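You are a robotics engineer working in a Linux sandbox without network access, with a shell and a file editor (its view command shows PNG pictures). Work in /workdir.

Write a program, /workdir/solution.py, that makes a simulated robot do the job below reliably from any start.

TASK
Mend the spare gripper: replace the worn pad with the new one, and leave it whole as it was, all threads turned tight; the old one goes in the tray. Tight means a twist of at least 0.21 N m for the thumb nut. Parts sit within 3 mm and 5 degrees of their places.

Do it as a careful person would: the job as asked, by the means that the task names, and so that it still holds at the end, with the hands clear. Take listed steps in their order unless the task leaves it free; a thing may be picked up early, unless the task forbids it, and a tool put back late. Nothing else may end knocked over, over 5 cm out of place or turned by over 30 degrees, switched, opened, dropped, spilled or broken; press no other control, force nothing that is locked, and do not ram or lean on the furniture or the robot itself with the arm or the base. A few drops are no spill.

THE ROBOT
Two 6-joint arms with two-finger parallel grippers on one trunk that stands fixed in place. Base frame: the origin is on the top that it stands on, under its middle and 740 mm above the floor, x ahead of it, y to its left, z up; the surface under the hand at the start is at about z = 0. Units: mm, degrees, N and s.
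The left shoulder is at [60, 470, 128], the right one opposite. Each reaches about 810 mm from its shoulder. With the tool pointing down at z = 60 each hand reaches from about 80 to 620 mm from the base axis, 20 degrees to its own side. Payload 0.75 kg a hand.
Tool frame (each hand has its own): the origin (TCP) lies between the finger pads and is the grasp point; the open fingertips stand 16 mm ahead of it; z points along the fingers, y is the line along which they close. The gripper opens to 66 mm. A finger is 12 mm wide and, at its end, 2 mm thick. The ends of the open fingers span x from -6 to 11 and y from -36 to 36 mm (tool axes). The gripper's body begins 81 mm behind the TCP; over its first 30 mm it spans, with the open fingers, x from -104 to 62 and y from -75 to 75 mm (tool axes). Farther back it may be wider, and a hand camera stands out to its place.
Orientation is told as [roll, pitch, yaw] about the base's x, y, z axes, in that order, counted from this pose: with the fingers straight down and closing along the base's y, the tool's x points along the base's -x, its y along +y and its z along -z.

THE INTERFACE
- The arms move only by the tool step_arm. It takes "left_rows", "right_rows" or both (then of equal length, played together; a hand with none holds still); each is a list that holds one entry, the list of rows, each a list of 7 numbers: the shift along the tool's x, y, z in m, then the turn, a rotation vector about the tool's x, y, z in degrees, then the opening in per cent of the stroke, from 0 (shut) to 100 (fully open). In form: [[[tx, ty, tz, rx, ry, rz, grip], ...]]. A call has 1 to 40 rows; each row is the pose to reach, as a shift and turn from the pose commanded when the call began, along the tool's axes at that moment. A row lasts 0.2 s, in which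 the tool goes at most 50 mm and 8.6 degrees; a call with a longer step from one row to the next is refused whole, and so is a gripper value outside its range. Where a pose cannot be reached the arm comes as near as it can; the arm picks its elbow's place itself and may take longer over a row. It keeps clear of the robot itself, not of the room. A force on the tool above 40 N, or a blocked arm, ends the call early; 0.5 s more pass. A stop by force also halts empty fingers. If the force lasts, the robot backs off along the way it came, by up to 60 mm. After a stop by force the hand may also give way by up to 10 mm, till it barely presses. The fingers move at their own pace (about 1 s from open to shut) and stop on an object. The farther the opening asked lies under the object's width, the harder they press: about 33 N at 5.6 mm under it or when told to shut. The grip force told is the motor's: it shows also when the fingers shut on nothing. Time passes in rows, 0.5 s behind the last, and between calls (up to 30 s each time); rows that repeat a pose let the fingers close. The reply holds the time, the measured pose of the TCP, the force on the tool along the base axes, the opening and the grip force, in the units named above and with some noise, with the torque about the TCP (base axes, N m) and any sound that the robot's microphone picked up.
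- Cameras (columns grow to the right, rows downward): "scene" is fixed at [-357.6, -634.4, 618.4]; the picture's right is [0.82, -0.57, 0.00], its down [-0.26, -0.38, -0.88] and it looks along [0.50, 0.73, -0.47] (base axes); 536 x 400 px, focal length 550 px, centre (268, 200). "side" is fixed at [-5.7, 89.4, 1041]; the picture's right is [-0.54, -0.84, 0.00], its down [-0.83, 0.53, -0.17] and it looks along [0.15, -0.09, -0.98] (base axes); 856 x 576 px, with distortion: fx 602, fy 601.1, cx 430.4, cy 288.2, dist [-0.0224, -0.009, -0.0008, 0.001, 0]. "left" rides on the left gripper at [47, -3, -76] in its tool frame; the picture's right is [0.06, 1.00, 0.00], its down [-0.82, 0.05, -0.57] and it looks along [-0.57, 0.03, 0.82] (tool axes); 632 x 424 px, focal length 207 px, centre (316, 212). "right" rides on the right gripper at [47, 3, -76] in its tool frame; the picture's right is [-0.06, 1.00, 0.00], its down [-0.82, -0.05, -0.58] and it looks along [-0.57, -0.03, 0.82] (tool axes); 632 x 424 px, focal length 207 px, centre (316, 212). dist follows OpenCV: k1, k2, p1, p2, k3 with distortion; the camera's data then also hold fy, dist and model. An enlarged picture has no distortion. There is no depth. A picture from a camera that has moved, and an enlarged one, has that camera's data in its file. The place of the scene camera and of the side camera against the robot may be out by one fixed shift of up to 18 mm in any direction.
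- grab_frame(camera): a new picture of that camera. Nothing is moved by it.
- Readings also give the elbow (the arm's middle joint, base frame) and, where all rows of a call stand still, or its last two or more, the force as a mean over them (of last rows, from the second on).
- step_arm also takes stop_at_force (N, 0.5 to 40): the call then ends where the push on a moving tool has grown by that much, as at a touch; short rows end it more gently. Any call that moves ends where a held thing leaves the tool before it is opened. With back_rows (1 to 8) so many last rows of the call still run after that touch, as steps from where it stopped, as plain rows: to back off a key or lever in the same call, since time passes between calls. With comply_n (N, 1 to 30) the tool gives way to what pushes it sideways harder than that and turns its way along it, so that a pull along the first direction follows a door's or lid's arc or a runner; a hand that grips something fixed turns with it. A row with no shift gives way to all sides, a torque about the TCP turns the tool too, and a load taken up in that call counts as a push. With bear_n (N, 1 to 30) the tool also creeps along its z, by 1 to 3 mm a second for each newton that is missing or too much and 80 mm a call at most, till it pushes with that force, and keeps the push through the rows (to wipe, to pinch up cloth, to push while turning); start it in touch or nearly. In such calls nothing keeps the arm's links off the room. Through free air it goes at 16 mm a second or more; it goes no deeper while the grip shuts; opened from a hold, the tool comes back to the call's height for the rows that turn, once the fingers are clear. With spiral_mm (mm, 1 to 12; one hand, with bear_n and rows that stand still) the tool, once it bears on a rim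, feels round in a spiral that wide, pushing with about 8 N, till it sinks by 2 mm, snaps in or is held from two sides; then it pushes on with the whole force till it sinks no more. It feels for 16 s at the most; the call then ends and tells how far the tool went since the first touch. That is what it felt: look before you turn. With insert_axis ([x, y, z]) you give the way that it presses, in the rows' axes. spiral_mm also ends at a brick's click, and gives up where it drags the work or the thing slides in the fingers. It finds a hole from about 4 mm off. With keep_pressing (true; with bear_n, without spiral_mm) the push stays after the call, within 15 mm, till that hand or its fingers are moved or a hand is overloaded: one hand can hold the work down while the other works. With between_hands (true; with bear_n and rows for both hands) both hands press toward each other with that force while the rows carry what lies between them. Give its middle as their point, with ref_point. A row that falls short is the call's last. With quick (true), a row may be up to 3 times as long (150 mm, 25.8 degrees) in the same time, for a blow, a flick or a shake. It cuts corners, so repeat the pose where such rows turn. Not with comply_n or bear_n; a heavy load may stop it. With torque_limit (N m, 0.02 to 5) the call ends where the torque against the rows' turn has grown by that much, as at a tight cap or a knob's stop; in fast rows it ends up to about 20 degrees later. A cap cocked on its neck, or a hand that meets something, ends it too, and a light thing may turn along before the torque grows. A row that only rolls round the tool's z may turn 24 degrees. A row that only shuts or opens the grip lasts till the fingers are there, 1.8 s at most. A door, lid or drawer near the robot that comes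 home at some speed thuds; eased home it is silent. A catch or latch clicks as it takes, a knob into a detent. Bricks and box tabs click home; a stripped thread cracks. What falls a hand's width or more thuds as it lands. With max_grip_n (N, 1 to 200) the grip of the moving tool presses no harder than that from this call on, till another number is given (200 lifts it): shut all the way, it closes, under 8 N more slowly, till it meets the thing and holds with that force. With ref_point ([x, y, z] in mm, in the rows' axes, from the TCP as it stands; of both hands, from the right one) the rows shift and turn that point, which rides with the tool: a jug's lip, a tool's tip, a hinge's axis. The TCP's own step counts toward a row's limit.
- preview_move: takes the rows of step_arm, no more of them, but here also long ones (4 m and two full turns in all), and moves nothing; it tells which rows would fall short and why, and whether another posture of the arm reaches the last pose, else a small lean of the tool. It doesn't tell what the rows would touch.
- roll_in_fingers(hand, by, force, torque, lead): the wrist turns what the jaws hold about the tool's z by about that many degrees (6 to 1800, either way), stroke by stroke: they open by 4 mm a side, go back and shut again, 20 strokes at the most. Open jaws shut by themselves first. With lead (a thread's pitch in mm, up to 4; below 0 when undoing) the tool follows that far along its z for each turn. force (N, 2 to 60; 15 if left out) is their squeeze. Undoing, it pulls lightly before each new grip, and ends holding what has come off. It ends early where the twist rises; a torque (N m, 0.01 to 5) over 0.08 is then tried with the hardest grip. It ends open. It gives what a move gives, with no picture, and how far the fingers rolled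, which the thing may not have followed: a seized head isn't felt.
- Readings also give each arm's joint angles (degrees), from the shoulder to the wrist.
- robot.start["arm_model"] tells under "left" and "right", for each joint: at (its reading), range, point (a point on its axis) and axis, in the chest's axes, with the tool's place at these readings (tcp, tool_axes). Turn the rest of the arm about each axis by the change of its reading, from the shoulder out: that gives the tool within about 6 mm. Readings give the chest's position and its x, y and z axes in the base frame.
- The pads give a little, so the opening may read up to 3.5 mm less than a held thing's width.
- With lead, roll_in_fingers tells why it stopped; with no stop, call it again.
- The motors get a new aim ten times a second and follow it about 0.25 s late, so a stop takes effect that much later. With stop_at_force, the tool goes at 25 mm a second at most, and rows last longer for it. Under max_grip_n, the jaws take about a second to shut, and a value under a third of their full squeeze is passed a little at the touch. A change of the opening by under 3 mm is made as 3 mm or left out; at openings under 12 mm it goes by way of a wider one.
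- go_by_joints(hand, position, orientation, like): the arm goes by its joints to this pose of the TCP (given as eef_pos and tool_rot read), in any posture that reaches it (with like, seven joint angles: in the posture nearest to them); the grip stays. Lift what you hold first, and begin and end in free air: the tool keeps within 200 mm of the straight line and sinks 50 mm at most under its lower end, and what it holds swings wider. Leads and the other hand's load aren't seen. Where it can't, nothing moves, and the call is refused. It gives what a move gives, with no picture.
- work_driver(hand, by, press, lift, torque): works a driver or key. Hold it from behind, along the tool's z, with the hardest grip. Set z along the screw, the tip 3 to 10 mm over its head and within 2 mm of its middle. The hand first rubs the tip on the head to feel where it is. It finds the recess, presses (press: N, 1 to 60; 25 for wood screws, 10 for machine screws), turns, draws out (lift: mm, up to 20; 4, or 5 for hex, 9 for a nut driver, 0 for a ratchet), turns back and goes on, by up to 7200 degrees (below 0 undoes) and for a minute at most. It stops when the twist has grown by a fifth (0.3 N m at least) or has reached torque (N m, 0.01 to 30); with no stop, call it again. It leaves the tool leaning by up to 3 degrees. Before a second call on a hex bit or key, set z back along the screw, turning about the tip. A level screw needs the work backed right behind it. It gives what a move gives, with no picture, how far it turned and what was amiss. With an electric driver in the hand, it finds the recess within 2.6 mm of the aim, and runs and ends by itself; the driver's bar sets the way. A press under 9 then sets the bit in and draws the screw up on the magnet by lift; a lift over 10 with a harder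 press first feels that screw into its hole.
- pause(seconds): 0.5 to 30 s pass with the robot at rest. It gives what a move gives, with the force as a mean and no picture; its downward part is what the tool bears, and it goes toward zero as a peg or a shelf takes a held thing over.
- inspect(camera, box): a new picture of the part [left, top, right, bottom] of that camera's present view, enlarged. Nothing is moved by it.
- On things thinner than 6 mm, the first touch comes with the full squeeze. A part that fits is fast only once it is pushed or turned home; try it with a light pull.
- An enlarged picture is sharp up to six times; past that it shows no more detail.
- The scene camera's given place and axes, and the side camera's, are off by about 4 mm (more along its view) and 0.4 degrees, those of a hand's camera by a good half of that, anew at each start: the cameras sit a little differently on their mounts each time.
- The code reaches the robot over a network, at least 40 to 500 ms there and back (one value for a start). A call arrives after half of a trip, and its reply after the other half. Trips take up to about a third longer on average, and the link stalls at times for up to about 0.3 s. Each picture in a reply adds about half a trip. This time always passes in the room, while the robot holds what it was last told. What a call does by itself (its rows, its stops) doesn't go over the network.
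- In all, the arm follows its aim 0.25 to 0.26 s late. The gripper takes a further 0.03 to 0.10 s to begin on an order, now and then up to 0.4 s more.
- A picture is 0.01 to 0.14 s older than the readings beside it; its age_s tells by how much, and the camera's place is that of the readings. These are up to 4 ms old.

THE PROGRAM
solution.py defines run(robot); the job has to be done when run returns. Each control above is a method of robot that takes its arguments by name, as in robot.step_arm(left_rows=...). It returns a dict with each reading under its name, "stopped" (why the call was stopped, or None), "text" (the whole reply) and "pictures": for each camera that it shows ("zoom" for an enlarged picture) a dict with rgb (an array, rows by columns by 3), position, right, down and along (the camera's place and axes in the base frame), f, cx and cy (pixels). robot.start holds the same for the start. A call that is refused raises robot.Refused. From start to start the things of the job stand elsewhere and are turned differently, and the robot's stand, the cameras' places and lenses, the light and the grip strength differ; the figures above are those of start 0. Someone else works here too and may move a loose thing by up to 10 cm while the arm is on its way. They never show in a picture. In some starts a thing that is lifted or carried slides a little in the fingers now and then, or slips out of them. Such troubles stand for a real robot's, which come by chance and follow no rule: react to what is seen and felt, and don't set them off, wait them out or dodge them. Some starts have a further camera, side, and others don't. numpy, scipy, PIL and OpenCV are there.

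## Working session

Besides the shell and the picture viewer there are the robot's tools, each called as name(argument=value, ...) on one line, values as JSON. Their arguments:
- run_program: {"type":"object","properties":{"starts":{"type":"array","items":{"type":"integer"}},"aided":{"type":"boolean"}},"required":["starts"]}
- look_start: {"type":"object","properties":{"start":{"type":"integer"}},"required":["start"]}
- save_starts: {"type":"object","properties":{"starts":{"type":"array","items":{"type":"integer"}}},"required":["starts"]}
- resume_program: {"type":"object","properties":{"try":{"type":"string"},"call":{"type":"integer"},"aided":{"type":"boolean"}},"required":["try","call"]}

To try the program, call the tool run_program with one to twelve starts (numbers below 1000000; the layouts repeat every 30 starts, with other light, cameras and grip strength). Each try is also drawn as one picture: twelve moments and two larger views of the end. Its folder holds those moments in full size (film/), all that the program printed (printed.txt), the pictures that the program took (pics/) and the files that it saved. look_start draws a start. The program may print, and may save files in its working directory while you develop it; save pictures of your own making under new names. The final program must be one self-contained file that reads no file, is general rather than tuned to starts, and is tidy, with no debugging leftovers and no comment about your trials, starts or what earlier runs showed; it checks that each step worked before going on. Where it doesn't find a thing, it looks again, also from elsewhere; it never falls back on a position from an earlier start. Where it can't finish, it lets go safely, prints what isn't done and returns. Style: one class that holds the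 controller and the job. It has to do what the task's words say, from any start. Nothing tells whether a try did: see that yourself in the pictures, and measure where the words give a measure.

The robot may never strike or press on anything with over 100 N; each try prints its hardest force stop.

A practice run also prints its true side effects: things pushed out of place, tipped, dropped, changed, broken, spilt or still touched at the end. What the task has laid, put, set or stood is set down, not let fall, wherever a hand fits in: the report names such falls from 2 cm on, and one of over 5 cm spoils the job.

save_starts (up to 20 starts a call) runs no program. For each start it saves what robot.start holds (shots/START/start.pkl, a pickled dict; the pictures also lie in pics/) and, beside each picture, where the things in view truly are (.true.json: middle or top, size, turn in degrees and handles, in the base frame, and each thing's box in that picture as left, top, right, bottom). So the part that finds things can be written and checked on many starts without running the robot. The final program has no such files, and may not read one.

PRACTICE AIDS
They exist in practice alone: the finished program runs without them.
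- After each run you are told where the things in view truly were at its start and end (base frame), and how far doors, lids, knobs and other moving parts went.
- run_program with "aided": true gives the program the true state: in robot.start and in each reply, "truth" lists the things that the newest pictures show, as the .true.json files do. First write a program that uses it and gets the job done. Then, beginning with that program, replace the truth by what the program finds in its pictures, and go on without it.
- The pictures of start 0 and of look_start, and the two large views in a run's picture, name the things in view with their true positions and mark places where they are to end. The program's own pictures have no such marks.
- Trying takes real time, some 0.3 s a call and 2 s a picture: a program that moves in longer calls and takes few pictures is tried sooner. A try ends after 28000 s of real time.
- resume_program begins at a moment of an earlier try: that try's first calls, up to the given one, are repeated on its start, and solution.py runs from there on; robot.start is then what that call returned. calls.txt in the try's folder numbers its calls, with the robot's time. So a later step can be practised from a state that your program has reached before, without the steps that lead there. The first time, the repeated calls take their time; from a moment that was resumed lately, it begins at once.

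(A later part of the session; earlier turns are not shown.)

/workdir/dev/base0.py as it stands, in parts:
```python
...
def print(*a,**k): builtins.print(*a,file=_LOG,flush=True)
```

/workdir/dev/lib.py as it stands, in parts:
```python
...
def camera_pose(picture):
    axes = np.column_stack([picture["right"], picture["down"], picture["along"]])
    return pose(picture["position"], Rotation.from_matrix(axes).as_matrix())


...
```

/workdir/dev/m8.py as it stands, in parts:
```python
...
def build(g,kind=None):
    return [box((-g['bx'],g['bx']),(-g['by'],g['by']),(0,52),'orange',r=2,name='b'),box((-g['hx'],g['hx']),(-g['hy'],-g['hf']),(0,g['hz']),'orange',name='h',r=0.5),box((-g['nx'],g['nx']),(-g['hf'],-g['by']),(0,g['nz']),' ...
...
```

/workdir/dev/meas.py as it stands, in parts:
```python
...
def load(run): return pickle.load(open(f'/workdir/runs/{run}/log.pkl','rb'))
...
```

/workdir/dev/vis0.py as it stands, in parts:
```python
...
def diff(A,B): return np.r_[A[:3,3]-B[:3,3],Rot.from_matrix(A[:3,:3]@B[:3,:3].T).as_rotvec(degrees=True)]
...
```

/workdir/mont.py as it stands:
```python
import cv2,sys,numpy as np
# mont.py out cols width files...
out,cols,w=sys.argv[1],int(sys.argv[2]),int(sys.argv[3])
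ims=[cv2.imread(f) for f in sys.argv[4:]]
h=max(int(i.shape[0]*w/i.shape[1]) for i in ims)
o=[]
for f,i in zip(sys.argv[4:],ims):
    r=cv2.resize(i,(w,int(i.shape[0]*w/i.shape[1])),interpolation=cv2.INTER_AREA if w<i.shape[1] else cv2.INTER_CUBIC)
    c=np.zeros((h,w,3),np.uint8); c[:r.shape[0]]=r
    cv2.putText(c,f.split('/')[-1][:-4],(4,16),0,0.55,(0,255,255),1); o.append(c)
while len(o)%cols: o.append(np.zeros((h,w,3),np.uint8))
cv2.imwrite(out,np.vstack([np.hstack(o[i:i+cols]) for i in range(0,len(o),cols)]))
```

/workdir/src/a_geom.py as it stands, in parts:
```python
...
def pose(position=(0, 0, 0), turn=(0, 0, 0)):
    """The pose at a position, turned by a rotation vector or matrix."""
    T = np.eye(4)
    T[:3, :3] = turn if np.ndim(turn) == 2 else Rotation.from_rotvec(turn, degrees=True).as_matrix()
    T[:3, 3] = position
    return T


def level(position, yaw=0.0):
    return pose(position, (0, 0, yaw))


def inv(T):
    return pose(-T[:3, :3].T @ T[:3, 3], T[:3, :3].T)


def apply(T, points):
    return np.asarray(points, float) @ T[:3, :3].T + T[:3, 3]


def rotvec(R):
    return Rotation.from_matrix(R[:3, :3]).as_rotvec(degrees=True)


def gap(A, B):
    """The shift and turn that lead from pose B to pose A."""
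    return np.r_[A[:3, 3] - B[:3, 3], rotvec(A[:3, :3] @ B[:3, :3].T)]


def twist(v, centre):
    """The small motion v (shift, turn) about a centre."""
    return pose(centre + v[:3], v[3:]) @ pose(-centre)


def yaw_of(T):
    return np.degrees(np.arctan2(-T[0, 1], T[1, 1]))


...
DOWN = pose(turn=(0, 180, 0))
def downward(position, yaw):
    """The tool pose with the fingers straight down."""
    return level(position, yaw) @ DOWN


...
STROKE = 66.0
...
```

```bash
cd /workdir && python mont.py /tmp/m.png 2 632 runs/006_start1/v0.png runs/006_start1/zv0.png runs/006_start1/g100.png runs/006_start1/zg100.png runs/003_start14/leaf.png runs/003_start14/worn.png; cat runs/005_start1/printed.txt | head -60
```

```text
 t 2.9 cmd [250. 330. 280.] [  0.   0. -30.] read [249.8, 329.4, 279.9] [-0.3, -0.6, -29.9] F [0.3, -2.1, 0.4] [0.0, -0.03, 0.0] g 66.0 0.0 None
 t 6.8 cmd [ 270. -128.  260.] [ 0.  0. 90.] read [271.6, -129.5, 262.3] [-0.3, -0.2, 89.7] F [0.4, -0.6, -0.3] [-0.03, -0.02, -0.03] g 66.0 0.0 None
 t 8.8 cmd [ 270. -128.  150.] [ 0.  0. 90.] read [272.0, -128.5, 154.5] [-0.5, -0.5, 89.9] F [-0.1, 0.4, 0.5] [-0.04, 0.0, -0.01] g 66.0 0.1 None
 settle [-2.   0.5 -4.5] t 9.8 cmd [ 268.4 -127.6  146.4] [ 0.4   0.4  90.08] read [271.0, -127.8, 150.0] [-0.2, -0.1, 90.0] F [-0.1, 0.1, 0.2] [0.01, 0.01, 0.02] g 66.0 0.1 None
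 settle [-1.  -0.2  0. ] t 10.7 cmd [ 267.6  -127.76  146.4 ] [ 0.56  0.48 90.08] read [270.1, -127.5, 149.6] [-0.2, 0.0, 90.2] F [0.3, 0.6, 0.4] [0.04, 0.0, 0.03] g 66.0 0.2 None
 settle [-0.1 -0.5  0.4] t 11.6 cmd [ 267.52 -128.16  146.72] [ 0.72  0.48 89.93] read [268.1, -128.5, 148.5] [0.5, 0.4, 90.1] F [-0.8, -1.4, -0.8] [-0.01, -0.03, -0.04] g 66.0 0.1 None
 settle [1.9 0.5 1.5] t 12.6 cmd [ 269.04 -127.76  147.92] [ 0.32  0.16 89.85] read [268.8, -127.4, 148.5] [0.3, 0.2, 90.1] F [0.8, 0.3, 0.0] [-0.02, 0.0, -0.02] g 66.0 0.0 None
 settle [ 1.2 -0.6  1.5] t 13.5 cmd [ 270.   -128.24  149.12] [ 0.08 -0.   89.77] read [269.8, -127.8, 148.5] [0.0, 0.3, 89.9] F [0.5, 0.6, 0.4] [-0.05, 0.03, 0.0] g 66.0 0.0 None
0.7838541666666666 [ 0.59  8.56 -5.83  1.31 -0.05 -1.21]
 t 15.1 cmd [ 270.78 -120.22  129.17] [ 0.08 -0.   89.77] read [274.2, -120.0, 134.0] [-0.4, -0.2, 89.9] F [0.6, 0.7, -0.2] [-0.06, 0.0, 0.03] g 46.1 0.2 None
 settle [-3.62  0.22 -4.83] t 16.0 cmd [ 267.88 -120.04  125.31] [ 0.4   0.16 89.85] read [271.0, -119.4, 129.8] [-0.4, -0.2, 89.9] F [-0.4, 0.2, 1.1] [-0.02, -0.02, 0.03] g 46.1 0.1 None
 settle [-0.42 -0.38 -0.63] t 16.9 cmd [ 267.54 -120.34  124.8 ] [ 0.72  0.32 89.93] read [269.6, -119.9, 128.6] [0.1, 0.0, 89.8] F [0.5, -1.0, 0.3] [0.02, -0.02, -0.01] g 46.1 0.1 None
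 settle [0.98 0.12 0.57] t 17.8 cmd [ 268.32 -120.25  125.26] [ 0.64  0.32 90.09] read [269.4, -120.0, 127.9] [0.2, 0.1, 89.8] F [-0.8, -1.0, 1.1] [0.0, -0.06, 0.02] g 46.1 0.0 None
 settle [1.18 0.22 1.27] t 18.7 cmd [ 269.26 -120.07  126.27] [ 0.48  0.24 90.25] read [269.2, -120.2, 127.7] [0.2, 0.2, 90.1] F [-0.5, -0.8, -0.1] [-0.01, -0.03, -0.04] g 46.1 0.0 None
 settle [1.38 0.42 1.47] t 19.6 cmd [ 270.36 -119.73  127.45] [ 0.32  0.08 90.17] read [269.3, -120.2, 127.7] [0.2, 0.2, 90.4] F [-1.4, -1.8, -0.2] [0.01, -0.04, -0.04] g 46.1 0.1 None
 t 21.5 cmd [ 271.65 -118.95  113.17] [ 0.32  0.08 90.17] read [272.0, -116.8, 117.7] [-0.1, -0.3, 90.4] F [0.2, -1.1, 0.9] [0.0, 0.03, -0.02] g 46.1 0.1 None
 settle [-1.41 -2.61 -4.53] t 22.4 cmd [ 270.53 -121.04  109.55] [ 0.4   0.32 89.85] read [271.0, -119.0, 112.7] [-0.1, -0.1, 90.2] F [0.2, 1.3, 0.4] [-0.03, 0.05, 0.02] g 46.1 0.1 None
 settle [-0.41 -0.41  0.47] t 23.3 cmd [ 270.2  -121.37  109.93] [ 0.48  0.4  89.69] read [270.9, -119.9, 112.3] [0.0, 0.1, 90.0] F [1.0, -0.4, 0.7] [0.04, 0.01, 0.0] g 46.1 0.0 None
 settle [-0.31  0.49  0.87] t 24.3 cmd [ 269.95 -120.98  110.63] [ 0.48  0.32 89.69] read [270.7, -120.7, 112.3] [0.1, 0.3, 90.0] F [-1.2, -0.4, 0.6] [0.06, 0.0, 0.02] g 46.1 0.1 None
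 settle [-0.11  1.29  0.87] t 25.2 cmd [ 269.87 -119.95  111.33] [ 0.4   0.08 89.69] read [270.6, -120.9, 112.2] [0.1, 0.3, 89.9] F [-1.5, -0.8, -0.3] [0.0, -0.01, 0.01] g 46.1 0.0 None
 settle [-0.01  1.49  0.97] t 26.2 cmd [ 269.86 -118.77  112.11] [ 0.32 -0.16 89.77] read [270.7, -120.8, 112.2] [0.1, 0.3, 89.9] F [-1.4, -1.6, -0.5] [0.02, -0.01, 0.03] g 46.1 0.1 None
roll_in_fingers  [] time: 41.2
left_eef_pos: [248.4, 331.5, 278.7]
left_tool_rot: [-0.4, -0.4, -29.8]
left_wrist_force: [-0.5, 0.2, 1.1]
left_mean force: [0.1, -0.53, 0.29]
left_moment: [0.01, -0.01, 0.03]
left_opening: 66.0
left_finger_force: 0.1
left_joint angles: [36.0, -23.1, 0.0, 103.3, 0.3, 99.4, 6.2]
left_elbow: [8.9, 507.1, 427.0]
right_eef_pos: [268.6, -119.6, 112.5]
right_tool_rot: [1.4, -0.9, 111.1]
right_wrist_force: [0.2, 0.2, -0.6]
right_mean force: [-0.15, 0.11, -0.23]
right_moment: [-0.02, 0.03, 0.02]
right_opening: 54.7
right_finger_force: 0.1
right_joint angles: [58.5, 13.0, 0.0, 95.5, 1.6, 72.2, -53.2]
right_elbow: [125.0, -362.9, 406.7]
chest position: [-0.1, 0.0, 128.1]
chest axes: [[1.0, 0.0, 0.0], [0.0, 1.0, 0.0], [0.0, 0.0, 1.0]]
fingers rolled: -11.0
strokes: 2
stopped: the twist at the wrist rose to the torque asked for
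[{'name': 'thumb nut', 'centre': [270.0, 68.0, 107.0], 'size': [30.0, 30.0, 18.0], 'yaw': -90.0, 'tilt': 0, 'foot_top_z': [98.0, 116.0]}, {'name': 'thumb nut', 'centre': [270.0, -128.0, 107.0], 'size': [30.0, 30.0, 18.0], 'yaw': -89.0, 'tilt': 0, 'foot_top_z': [98.0, 116.0]}]
[{'name': 'thumb nut', 'centre': [270.0, 68.0, 107.0], 'size': [30.0, 30.0, 18.0], 'yaw': -90.0, 'tilt': 0, 'foot_top_z': [98.0, 116.0]}, {'name': 'thumb nut', 'centre': [270.0, -128.0, 107.0], 'size': [30.0, 30.0, 18.0], 'yaw': -89.0, 'tilt': 0, 'foot_top_z': [98.0, 116.0]}]
roll_in_fingers  [] time: 59.0
left_eef_pos: [248.3, 331.7, 278.8]
left_tool_rot: [-0.4, -0.4, -29.8]
left_wrist_force: [-0.4, -0.9, 0.1]
left_mean force: [0.08, -0.22, 0.02]
left_moment: [0.03, -0.01, 0.02]
left_opening: 66.0
left_finger_force: 0.0
left_joint angles: [36.0, -23.2, 0.0, 103.3, 0.3, 99.4, 6.2]
left_elbow: [8.9, 507.1, 427.0]
right_eef_pos: [266.3, -119.7, 114.7]
right_tool_rot: [1.7, -0.7, 116.2]
right_wrist_force: [0.3, 1.2, 0.5]
```

View /tmp/m.png

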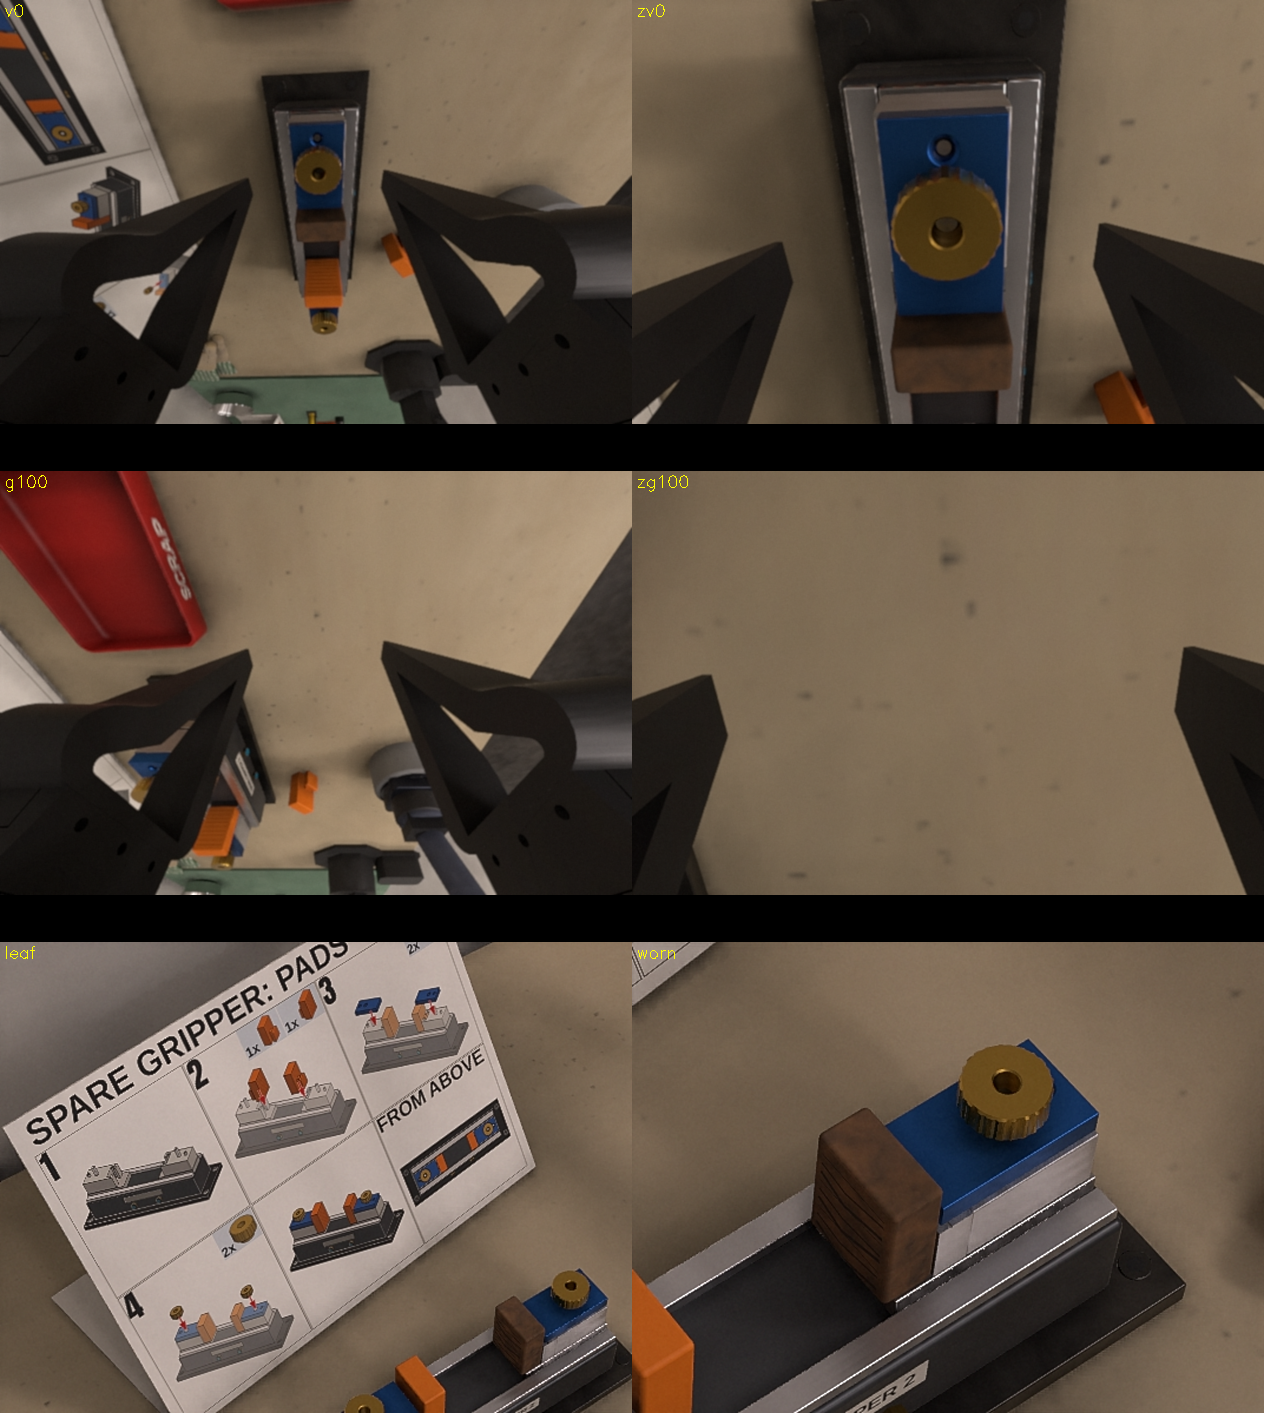

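```bash
cd /workdir && cat dev/ba.py | head -60; cat dev/meas.py; cat dev/plot.py; python - <<'E'
import pickle
s=pickle.load(open('shots/1/start.pkl','rb'))
print(s.keys()); print(s['arm_model']); print({k:v for k,v in s['pictures']['side'].items() if k!='rgb'}); print({k:v for k,v in s['pictures']['right'].items() if k!='rgb'})
E
```

```text
import sys; sys.path.insert(0,'/workdir/dev')
from meas import *
from vis0 import *
def bundle(views,G,build,groups,rounds=(10,6,4,3,3),show=None):
    """views: list of dict(p,T0,grp,centre,others(T)->list,build?)"""
    keys=list(G); g0=np.array([G[k] for k in keys],float); ng=len(keys); x=np.r_[g0,np.zeros(6*len(groups))]; gl=list(groups)
    sig=np.r_[np.full(ng,3.),np.concatenate([groups[k] for k in gl])]; x0=x.copy()
    def Tof(v,x): i=ng+6*gl.index(v['grp']); return v['T0']@twist(x[i:i+6],np.array([0,0,90.]))
    for reach in rounds:
        obs=[]
        kinds={v.get('kind') for v in views}
        allP=lambda x,k:np.vstack([s['P'] for s in build(dict(zip(keys,x[:ng])),k)])
        P0={k:allP(x,k) for k in kinds}; dP={k:np.stack([allP(x+0.01*np.eye(len(x))[i],k)-P0[k] for i in range(ng)],2)/0.01 for k in kinds}; xg=x[:ng].copy()
        for v in views:
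            p=v['p']; T=Tof(v,x); S=build(dict(zip(keys,x[:ng])),v.get('kind'))
            X,n,step,sid=outline(p,S,T,v['others'](T)); own=LAST['own']
            u=pix(p,app(T,X)); rr=reach*v.get('rs',1); s,g=search(p,feat(p['rgb']),u,n,step,rr)
            sc=np.minimum(g,0.25)*np.exp(-0.5*(s/(0.9*rr))**2)+0.01*g
            j=np.clip(sc.argmax(1),1,len(s)-2); i=np.arange(len(j))
            for _ in range(4): j=np.clip(j+(g[i,j+1]>g[i,j])*1-(g[i,j-1]>g[i,j])*1,1,len(s)-2)
            a,b,c=g[i,j-1],g[i,j],g[i,j+1]; ok=(b>0.035)&(b>=a)&(b>=c)
            d=s[j]+0.25*(a-c)/np.where(ok,a-2*b+c-1e-9,-1)
            obs.append(dict(X=X,n=n,goal=((u+n*d[:,None])*n).sum(1),ok=ok,dP=dP[v.get('kind')][own],sid=sid,rs=v.get('rs',1)))
        def res(x): return [((pix(v['p'],app(Tof(v,x),o['X']+o['dP']@(x[:ng]-xg)))*o['n']).sum(1)-o['goal'])/o['rs'] for v,o in zip(views,obs)]
        ok=np.concatenate([o['ok'] for o in obs])
        for k in range(4):
            r=np.concatenate(res(x)); J=np.stack([(np.concatenate(res(x+1e-3*e))-r)/1e-3 for e in np.eye(len(x))],1)
            c=max(reach/2.5*0.75**k,0.7); w=ok/(1+(r/c)**2)**2/(3*c)**2
            H=J.T@(J*w[:,None])+np.diag(1/sig**2); x=x-np.linalg.solve(H,J.T@(w*r)+(x-x0)/sig**2)
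    sd=np.sqrt(np.diag(np.linalg.inv(H)))
    print({k:(round(float(a),2),round(float(b),2)) for k,a,b in zip(keys,x,sd)})
    for i,k in enumerate(gl): print(k,x[ng+6*i:ng+6*i+6],sd[ng+6*i:ng+6*i+6])
    for v,o,r in zip(views,obs,res(x)):
        v['T']=Tof(v,x); v['dbg']=dict(u=pix(v['p'],app(v['T'],o['X']+o['dP']@(x[:ng]-xg))),n=o['n'],r=r*1.5,ok=o['ok'])
    return dict(zip(keys,x))
import numpy as np, cv2, pickle
from scipy.spatial.transform import Rotation as Rot
from scipy.optimize import least_squares
np.set_printoptions(precision=2,suppress=True,linewidth=160)
def load(run): return pickle.load(open(f'/workdir/runs/{run}/log.pkl','rb'))
def pics(log):
    o={}
    for n,tag,kw,r,cmd in log:
        for k,p in r.get('pictures',{}).items(): o[tag]=p
    return o
def grid(p,box,scale,out,step=10):
    x0,y0,x1,y1=box
    im=p['rgb'][y0:y1,x0:x1,::-1].astype(float)
    im=np.clip((im/255)**0.7*255*1.15,0,255).astype(np.uint8)
    im=cv2.resize(im,None,fx=scale,fy=scale,interpolation=cv2.INTER_CUBIC)
    for x in range(-(-x0//step)*step,x1,step):
        u=int((x-x0+.5)*scale); cv2.line(im,(u,0),(u,12 if x%50 else 24),(0,255,255),1)
        if x%50==0: cv2.putText(im,str(x),(u+2,34),0,.45,(0,255,255),1)
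    for y in range(-(-y0//step)*step,y1,step):
        v=int((y-y0+.5)*scale); cv2.line(im,(0,v),(12 if y%50 else 24,v),(0,255,255),1)
        if y%50==0: cv2.putText(im,str(y),(26,v+4),0,.45,(0,255,255),1)
    cv2.imwrite(out,im)
import cv2,numpy as np
def panel(series,title,w=600,h=220):
    im=np.full((h,w,3),255,np.uint8); al=np.concatenate([np.asarray(s,float) for s in series]); lo,hi=np.nanmin(al),np.nanmax(al); hi+=1e-6
    for s,col in zip(series,[(200,0,0),(0,0,220),(0,150,0),(0,0,0)]):
        pts=np.c_[np.linspace(45,w-5,len(s)),h-10-(np.array(s)-lo)/(hi-lo)*(h-30)].astype(np.int32); cv2.polylines(im,[pts],False,col,1,cv2.LINE_AA)
    cv2.putText(im,title,(50,14),0,.5,(0,0,0)); cv2.putText(im,'%.2f'%hi,(0,24),0,.4,(0,0,0)); cv2.putText(im,'%.2f'%lo,(0,h-8),0,.4,(0,0,0)); return im
dict_keys(['stopped', 'text', 'time', 'left_eef_pos', 'left_tool_rot', 'left_wrist_force', 'left_moment', 'left_opening', 'left_finger_force', 'left_joint angles', 'left_elbow', 'right_eef_pos', 'right_tool_rot', 'right_wrist_force', 'right_moment', 'right_opening', 'right_finger_force', 'right_joint angles', 'right_elbow', 'chest position', 'chest axes', 'pictures', 'arm_model'])
{'left': {'at': [52.61, 22.68, 0.0, 51.76, 0.01, 106.93, 52.27], 'range': [[-175.0, 175.0], [-104.0, 70.0], [0.0, 0.0], [2.0, 178.0], [-175.0, 175.0], [-105.0, 126.0], [-175.0, 175.0]], 'point': [[60.0, 470.0, -48.0], [60.0, 470.0, 0.0], [60.0, 470.0, 0.0], [163.6, 334.4, 253.9], [280.6, 181.4, 307.5], [339.1, 104.8, 334.3], [337.6, 106.8, 229.6]], 'axis': [[0.0, 0.0, -1.0], [0.7945, 0.6072, 0.0], [0.0, 0.0, 0.0], [0.7945, 0.6072, 0.0], [-0.585, 0.7654, -0.2682], [0.7946, 0.6072, -0.0002], [0.0148, -0.019, 0.9997]], 'slides': [False, False, False, False, False, False, False], 'tcp': [336.2, 108.6, 134.7], 'tool_axes':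 [[-0.9999, 0.0051, 0.0141], [0.0053, 0.9998, 0.0189], [-0.014, 0.019, -0.9997]]}, 'right': {'at': [49.31, 2.28, 0.0, 71.91, 0.09, 106.85, 49.02], 'range': [[-175.0, 175.0], [-104.0, 70.0], [0.0, 0.0], [2.0, 178.0], [-175.0, 175.0], [-105.0, 126.0], [-175.0, 175.0]], 'point': [[60.0, -470.0, -48.0], [60.0, -470.0, 0.0], [60.0, -470.0, 0.0], [106.6, -415.8, 297.4], [232.0, -269.9, 351.9], [294.8, -196.9, 379.1], [293.4, -198.3, 274.4]], 'axis': [[0.0, 0.0, 1.0], [-0.7583, 0.652, 0.0], [0.0, 0.0, 0.0], [-0.7583, 0.652, 0.0], [0.6273, 0.7296, 0.2724], [-0.7585, 0.6516, 0.0014], [-0.0129, -0.0128, -0.9998]], 'slides': [False, False, False, False, False, False, False], 'tcp': [292.3, -199.5, 179.4], 'tool_axes': [[-0.9999, -0.0046, 0.0122], [-0.0047, 0.9999, -0.0128], [-0.0121, -0.0128, -0.9998]]}}
{'position': array([ 117.9,  -34.2, 1018.4]), 'right': array([-0.1864, -0.9825,  0.    ]), 'down': array([-0.9801,  0.186 , -0.0688]), 'along': array([ 0.0676, -0.0128, -0.9976]), 'f': 612.2, 'cx': 430.4, 'cy': 288.2, 'fy': 611.3, 'dist': array([-0.0224, -0.009 , -0.0008,  0.001 ,  0.    ]), 'model': 'radial', 'age_s': 0.097}
{'position': array([ 246.1, -195.1,  384.1]), 'right': array([ 0.0559,  0.9984, -0.0143]), 'down': array([ 0.8231, -0.0379,  0.5666]), 'along': array([ 0.565 , -0.0434, -0.8239]), 'f': 206.6, 'cx': 316.0, 'cy': 212.0, 'age_s': 0.094}
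```

```bash
cd /workdir && python - <<'E'
import re
s=open('src/a_geom.py').read()
s=s.replace('''    T[:3, :3] = turn if np.ndim(turn) == 2 else Rotation.from_rotvec(turn, degrees=True).as_matrix()
''','''    T[:3, :3] = turn if np.ndim(turn) == 2 else cv2.Rodrigues(np.radians(np.asarray(turn, float)))[0]
''')
open('src/a_geom.py','w').write(s)
E
cat > src/c_arm.py <<'E'


# ---------------------------------------------------------------- the controller and the job

HANDS = ("left", "right")
JOINTS = [0, 1, 3, 4, 5, 6]
FRICTION = np.array([0.4, 0.5, 0.5, 0.15, 0.15, 0.7])     # about how far each joint stops short of its aim
ZERO_SPREAD = np.array([1.0, 1.5, 1.5, 2.5, 2.5, 2.5])    # about how far each joint's reading is off


class Trouble(Exception):
    """A step did not work."""


class Mender:
    def __init__(self, robot):
        self.robot, self.now = robot, dict(robot.start)
        self.chest = pose(self.now["chest position"], Rotation.from_matrix(self.now["chest axes"]).as_matrix().T)
        self.model = self.now["arm_model"]
        self.zero = {hand: np.zeros(6) for hand in HANDS}
        self.lead = {hand: np.array([-FRICTION, FRICTION]) for hand in HANDS}
        self.aim = {hand: self.angles(hand) for hand in HANDS}
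        self.opening = {hand: STROKE for hand in HANDS}
        self.given_mount = {hand: inv(self.reading(hand)) @ camera_pose(self.call("grab_frame", camera=hand)
                                                                        ["pictures"][hand]) for hand in HANDS}
        self.mount = dict(self.given_mount)
        self.sightings = []
        self.rig, self.on_rig, self.loose, self.held = None, ["worn pad", "keeper", "nut"], {}, {}

    def call(self, control, **arguments):
        reply = getattr(self.robot, control)(**arguments)
        self.now.update(reply)
        return reply

    # ------------------------------------------------------------ kinematics

    def forward(self, hand, angles):
        """The tool's pose at joint angles, and its shift and turn for a degree of each joint."""
        model, T, hinges = self.model[hand], self.chest, []
        for j, angle in zip(JOINTS, angles):
            axis, point = np.divide(model["axis"][j], np.linalg.norm(model["axis"][j])), np.array(model["point"][j])
            hinges.append((T[:3, :3] @ axis, apply(T, point)))
            T = T @ twist(np.r_[0, 0, 0, axis * (angle - model["at"][j])], point)
        T = T @ pose(model["tcp"], Rotation.from_matrix(model["tool_axes"]).as_matrix().T)
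        axes, points = np.array(hinges).transpose(1, 0, 2)
        return T, np.hstack([np.radians(np.cross(axes, T[:3, 3] - points)), axes]).T

    def solve(self, hand, goal, angles):
        """The joint angles near the given ones that put the tool at a pose, or None."""
        for _ in range(25):
            T, J = self.forward(hand, angles)
            miss = gap(goal, T)
            if np.abs(miss).max() < 2e-3:
                return angles
            step = np.linalg.lstsq(J, miss, rcond=None)[0]
            angles = angles + step / max(1, np.abs(step).max() / 25)
        return None

    def in_range(self, hand, angles, margin=2.0):
        if angles is None:
            return False
        low, high = np.array(self.model[hand]["range"])[JOINTS].T
        read = angles - self.zero[hand]
        return bool(((read > low + margin) & (read < high - margin)).all())

    def reading(self, hand):
        turn = Rotation.from_euler("xyz", self.now[hand + "_tool_rot"], degrees=True).as_matrix()
        return pose(self.now[hand + "_eef_pos"], turn) @ DOWN

    def angles(self, hand, reading=None):
        """The joint angles as read, to more digits than the reply gives."""
        rough = np.array(self.now[hand + "_joint angles"])[JOINTS]
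        fine = self.solve(hand, self.reading(hand) if reading is None else reading, rough)
        return rough if fine is None else fine

    def tool(self, hand):
        """The true pose of the tool."""
        return self.forward(hand, self.angles(hand) + self.zero[hand])[0]

    def path(self, hand, angles, goal, pace):
        """True joint angles along the straight way to a pose, at most pace mm apart; None if it is out of reach."""
        start = self.forward(hand, angles)[0]
        turn = goal[:3, :3] @ start[:3, :3].T
        yaw = np.degrees(np.arctan2(turn[1, 0] - turn[0, 1], turn[0, 0] + turn[1, 1]))
        shift, lean = goal[:3, 3] - start[:3, 3], rotvec(level((0, 0, 0), -yaw)[:3, :3] @ turn)
        for yaw in (yaw, yaw - np.copysign(360, yaw)):
            count = int(1.5 * max(np.linalg.norm(shift) / pace, np.linalg.norm([*lean, yaw]) / 7.5)) + 1
            path = [angles]
            for t in np.arange(1, count + 1) / count:
                t = t * t * (3 - 2 * t)
                T = level(start[:3, 3] + t * shift, t * yaw) @ pose(turn=t * lean) @ pose(turn=start[:3, :3])
                path.append(self.solve(hand, T, path[-1]))
                if not self.in_range(hand, path[-1], 0.5):
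                    break
            else:
                return np.array(path)
        return None

    # ------------------------------------------------------------ moving

    def play(self, hand, aims, **options):
        """Send joint aims as rows; returns why the call was stopped, or None."""
        for first in range(0, len(aims), 18):
            back, rows = inv(self.forward(hand, self.aim[hand])[0]), []
            for aim in aims[first:first + 18]:
                step = back @ self.forward(hand, aim)[0]
                rows.append([*step[:3, 3] / 1000, *rotvec(step), 100 * self.opening[hand] / STROKE])
            stopped = self.call("step_arm", **{hand + "_rows": [np.array(rows).tolist()]}, **options)["stopped"]
            self.aim[hand] = self.angles(hand) if stopped else aim
            if stopped:
                return stopped
        return None

    def led(self, hand, angles, way):
        """The aim that brings the joints to true angles against their friction, given the way that each turns."""
        back, ahead = self.lead[hand]
        return angles - self.zero[hand] + (ahead + back) / 2 + np.clip(way, -1, 1) * (ahead - back) / 2

    def move(self, hand, goal, pace=40.0):
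        """Go straight to a true pose through free air."""
        path = self.path(hand, self.angles(hand) + self.zero[hand], goal, pace)
        if path is None:
            raise Trouble(f"the {hand} hand cannot reach {goal[:3, 3].round()}")
        aims = [self.led(hand, angles, way * len(path) / 0.2) for angles, way in zip(path[1:], np.diff(path, axis=0))]
        stopped = self.play(hand, aims + aims[-1:])
        if stopped:
            raise Trouble(f"the {hand} arm was stopped: {stopped}")
E
cat > dev/wrap.py <<'E'


# ================================================================ development wrapper
import builtins, pickle, time
np.set_printoptions(precision=2, suppress=True, linewidth=170)
_LOG = open('log.txt', 'w')
def log(*a): builtins.print(*a, file=_LOG, flush=True)
class Dev(Mender):
    def __init__(self, robot):
        self.rec = []; self.npic = 0; self.ncall = 0
        super().__init__(robot)
    def call(self, control, **arguments):
        r = super().call(control, **arguments)
        self.ncall += 1
        self.rec.append((control, arguments, {k: v for k, v in r.items() if k != 'pictures'}))
        return r
    def show(self, hand, tag=''):
        r = self.now
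        T = self.tool(hand)
        log(tag, 'c', self.ncall, 't', r['time'], 'tool', T[:3, 3], 'yaw %.1f' % yaw_of(T), 'lag', self.aim[hand] - self.angles(hand), 'F', r[hand + '_wrist_force'], r[hand + '_moment'], 'g', r[hand + '_opening'], r[hand + '_finger_force'], r['stopped'])
    def truth(self, name, pick=min):
        return pick([t for t in self.now['truth'] if t['name'] == name], key=lambda t: t['centre'][1])
    def save(self):
        pickle.dump(self.rec, open('rec.pkl', 'wb'))
E
cat > dev/t1.py <<'E'
def run(robot):
    m = Dev(robot); h = 'right'
    N = np.array(m.truth('thumb nut')['centre'])
    m.move('left', downward((250, 400, 280), -30))
    m.move(h, downward((N[0], N[1], 260), 90))
    rng = np.random.default_rng(0); out = []
    P = np.array([N[0], N[1], 190.])
    for k in range(90):
        size = [10, 4, 1.5][k % 3]; pace = [8, 3, 3][k % 3]
        if k % 3 == 0: P = np.array([N[0], N[1], 190.]) + rng.normal(size=3) * (size, size, 0) + (0, 0, 15 * (-1) ** k)
        else: P = P + rng.normal(size=3) * size
        goal = downward(P, 90); q0 = m.angles(h)
        m.move(h, goal, pace)
        q1 = m.angles(h); qg = m.solve(h, goal, q1)
        if k % 9 == 8:
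            m.call('pause', seconds=3)
        out.append((q0, qg, q1, m.aim[h], m.angles(h), gap(goal, m.tool(h))))
        log(k, 'dq', qg - q0, 'err', qg - q1, 'lag', m.aim[h] - q1, gap(goal, m.forward(h, q1)[0])[:3])
    pickle.dump(out, open('out.pkl', 'wb')); m.save()
E
cat > build.sh <<'E'
#!/bin/bash
# usage: build.sh dev/test.py
cd /workdir
cat src/a_geom.py src/b_vis.py src/[c-y]_*.py > dev/lib.py
if [ -n "$1" ]; then cat dev/lib.py dev/wrap.py "$@" > solution.py; else cat dev/lib.py src/z_run.py > solution.py; fi
python -m py_compile solution.py && wc -l solution.py
E
chmod +x build.sh; ./build.sh dev/t1.py
```

```text
548 solution.py
```

run_program(starts=[1,10], aided=true)

```text
start 1: the program ran to its end; ended at 217 s after 105 calls; force stops 0; side effects: none; picture: runs/008_start1/film.png
truly, at the start (base frame, mm): finger pad middle [270.0, 24.0, 88.0], turned 90.0 degrees; pad keeper middle [270.0, 62.0, 93.0], turned 90.0 degrees; new pad middle [155.0, 40.0, 26.0], turned -143.0 degrees; pad keeper middle [270.0, -122.0, 93.0], turned -90.0 degrees; thumb nut middle [270.0, 68.0, 107.0], turned -90.0 degrees; thumb nut middle [270.0, -128.0, 107.0], turned -90.0 degrees; worn pad middle [270.0, -84.0, 88.0], turned -90.0 degrees; scrap tray top [287.0, -290.0, 4.0], turned -88.0 degrees; tray middle [287.0, -290.0, 15.0], turned -88.0 degrees; leaflet middle [551.0, -60.0, 133.0], turned -95.0 degrees
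truly, at the end (base frame, mm): finger pad middle [270.0, 24.0, 88.0], turned 90.0 degrees; pad keeper middle [270.0, 62.0, 93.0], turned 90.0 degrees; new pad middle [155.0, 40.0, 26.0], turned -143.0 degrees; pad keeper middle [270.0, -122.0, 93.0], turned -90.0 degrees; thumb nut middle [270.0, 68.0, 107.0], turned -90.0 degrees; thumb nut middle [270.0, -128.0, 107.0], turned -90.0 degrees; worn pad middle [270.0, -84.0, 88.0], turned -90.0 degrees; scrap tray top [287.0, -290.0, 4.0], turned -88.0 degrees; tray middle [287.0, -290.0, 15.0], turned -88.0 degrees; leaflet middle [551.0, -60.0, 133.0], turned -95.0 degrees; work gloves middle [602.0, 409.0, 13.0], turned -102.0 degrees

start 10: the program ran to its end; ended at 200 s after 105 calls; force stops 0; side effects: none; picture: runs/008_start10/film.png
truly, at the start (base frame, mm): finger pad middle [220.0, 74.0, 88.0], turned 90.0 degrees; pad keeper middle [220.0, 112.0, 93.0], turned 90.0 degrees; new pad middle [124.0, 178.0, 26.0], turned -94.0 degrees; pad keeper middle [220.0, -72.0, 93.0], turned -90.0 degrees; thumb nut middle [220.0, 118.0, 107.0], turned -90.0 degrees; thumb nut middle [220.0, -78.0, 107.0], turned -90.0 degrees; worn pad middle [220.0, -34.0, 88.0], turned -90.0 degrees; scrap tray top [122.0, -177.0, 4.0], turned -56.0 degrees; leaflet middle [453.0, -9.0, 133.0], turned -92.0 degrees; tray middle [122.0, -177.0, 15.0], turned -56.0 degrees
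truly, at the end (base frame, mm): finger pad middle [220.0, 74.0, 88.0], turned 90.0 degrees; pad keeper middle [220.0, 112.0, 93.0], turned 90.0 degrees; new pad middle [124.0, 178.0, 26.0], turned -94.0 degrees; pad keeper middle [220.0, -72.0, 93.0], turned -90.0 degrees; thumb nut middle [220.0, 118.0, 107.0], turned -90.0 degrees; thumb nut middle [220.0, -78.0, 107.0], turned -90.0 degrees; worn pad middle [220.0, -34.0, 88.0], turned -90.0 degrees; scrap tray top [122.0, -177.0, 4.0], turned -56.0 degrees; tray middle [122.0, -177.0, 15.0], turned -56.0 degrees; leaflet middle [453.0, -9.0, 133.0], turned -92.0 degrees; work gloves middle [552.0, 459.0, 13.0], turned -102.0 degrees
```

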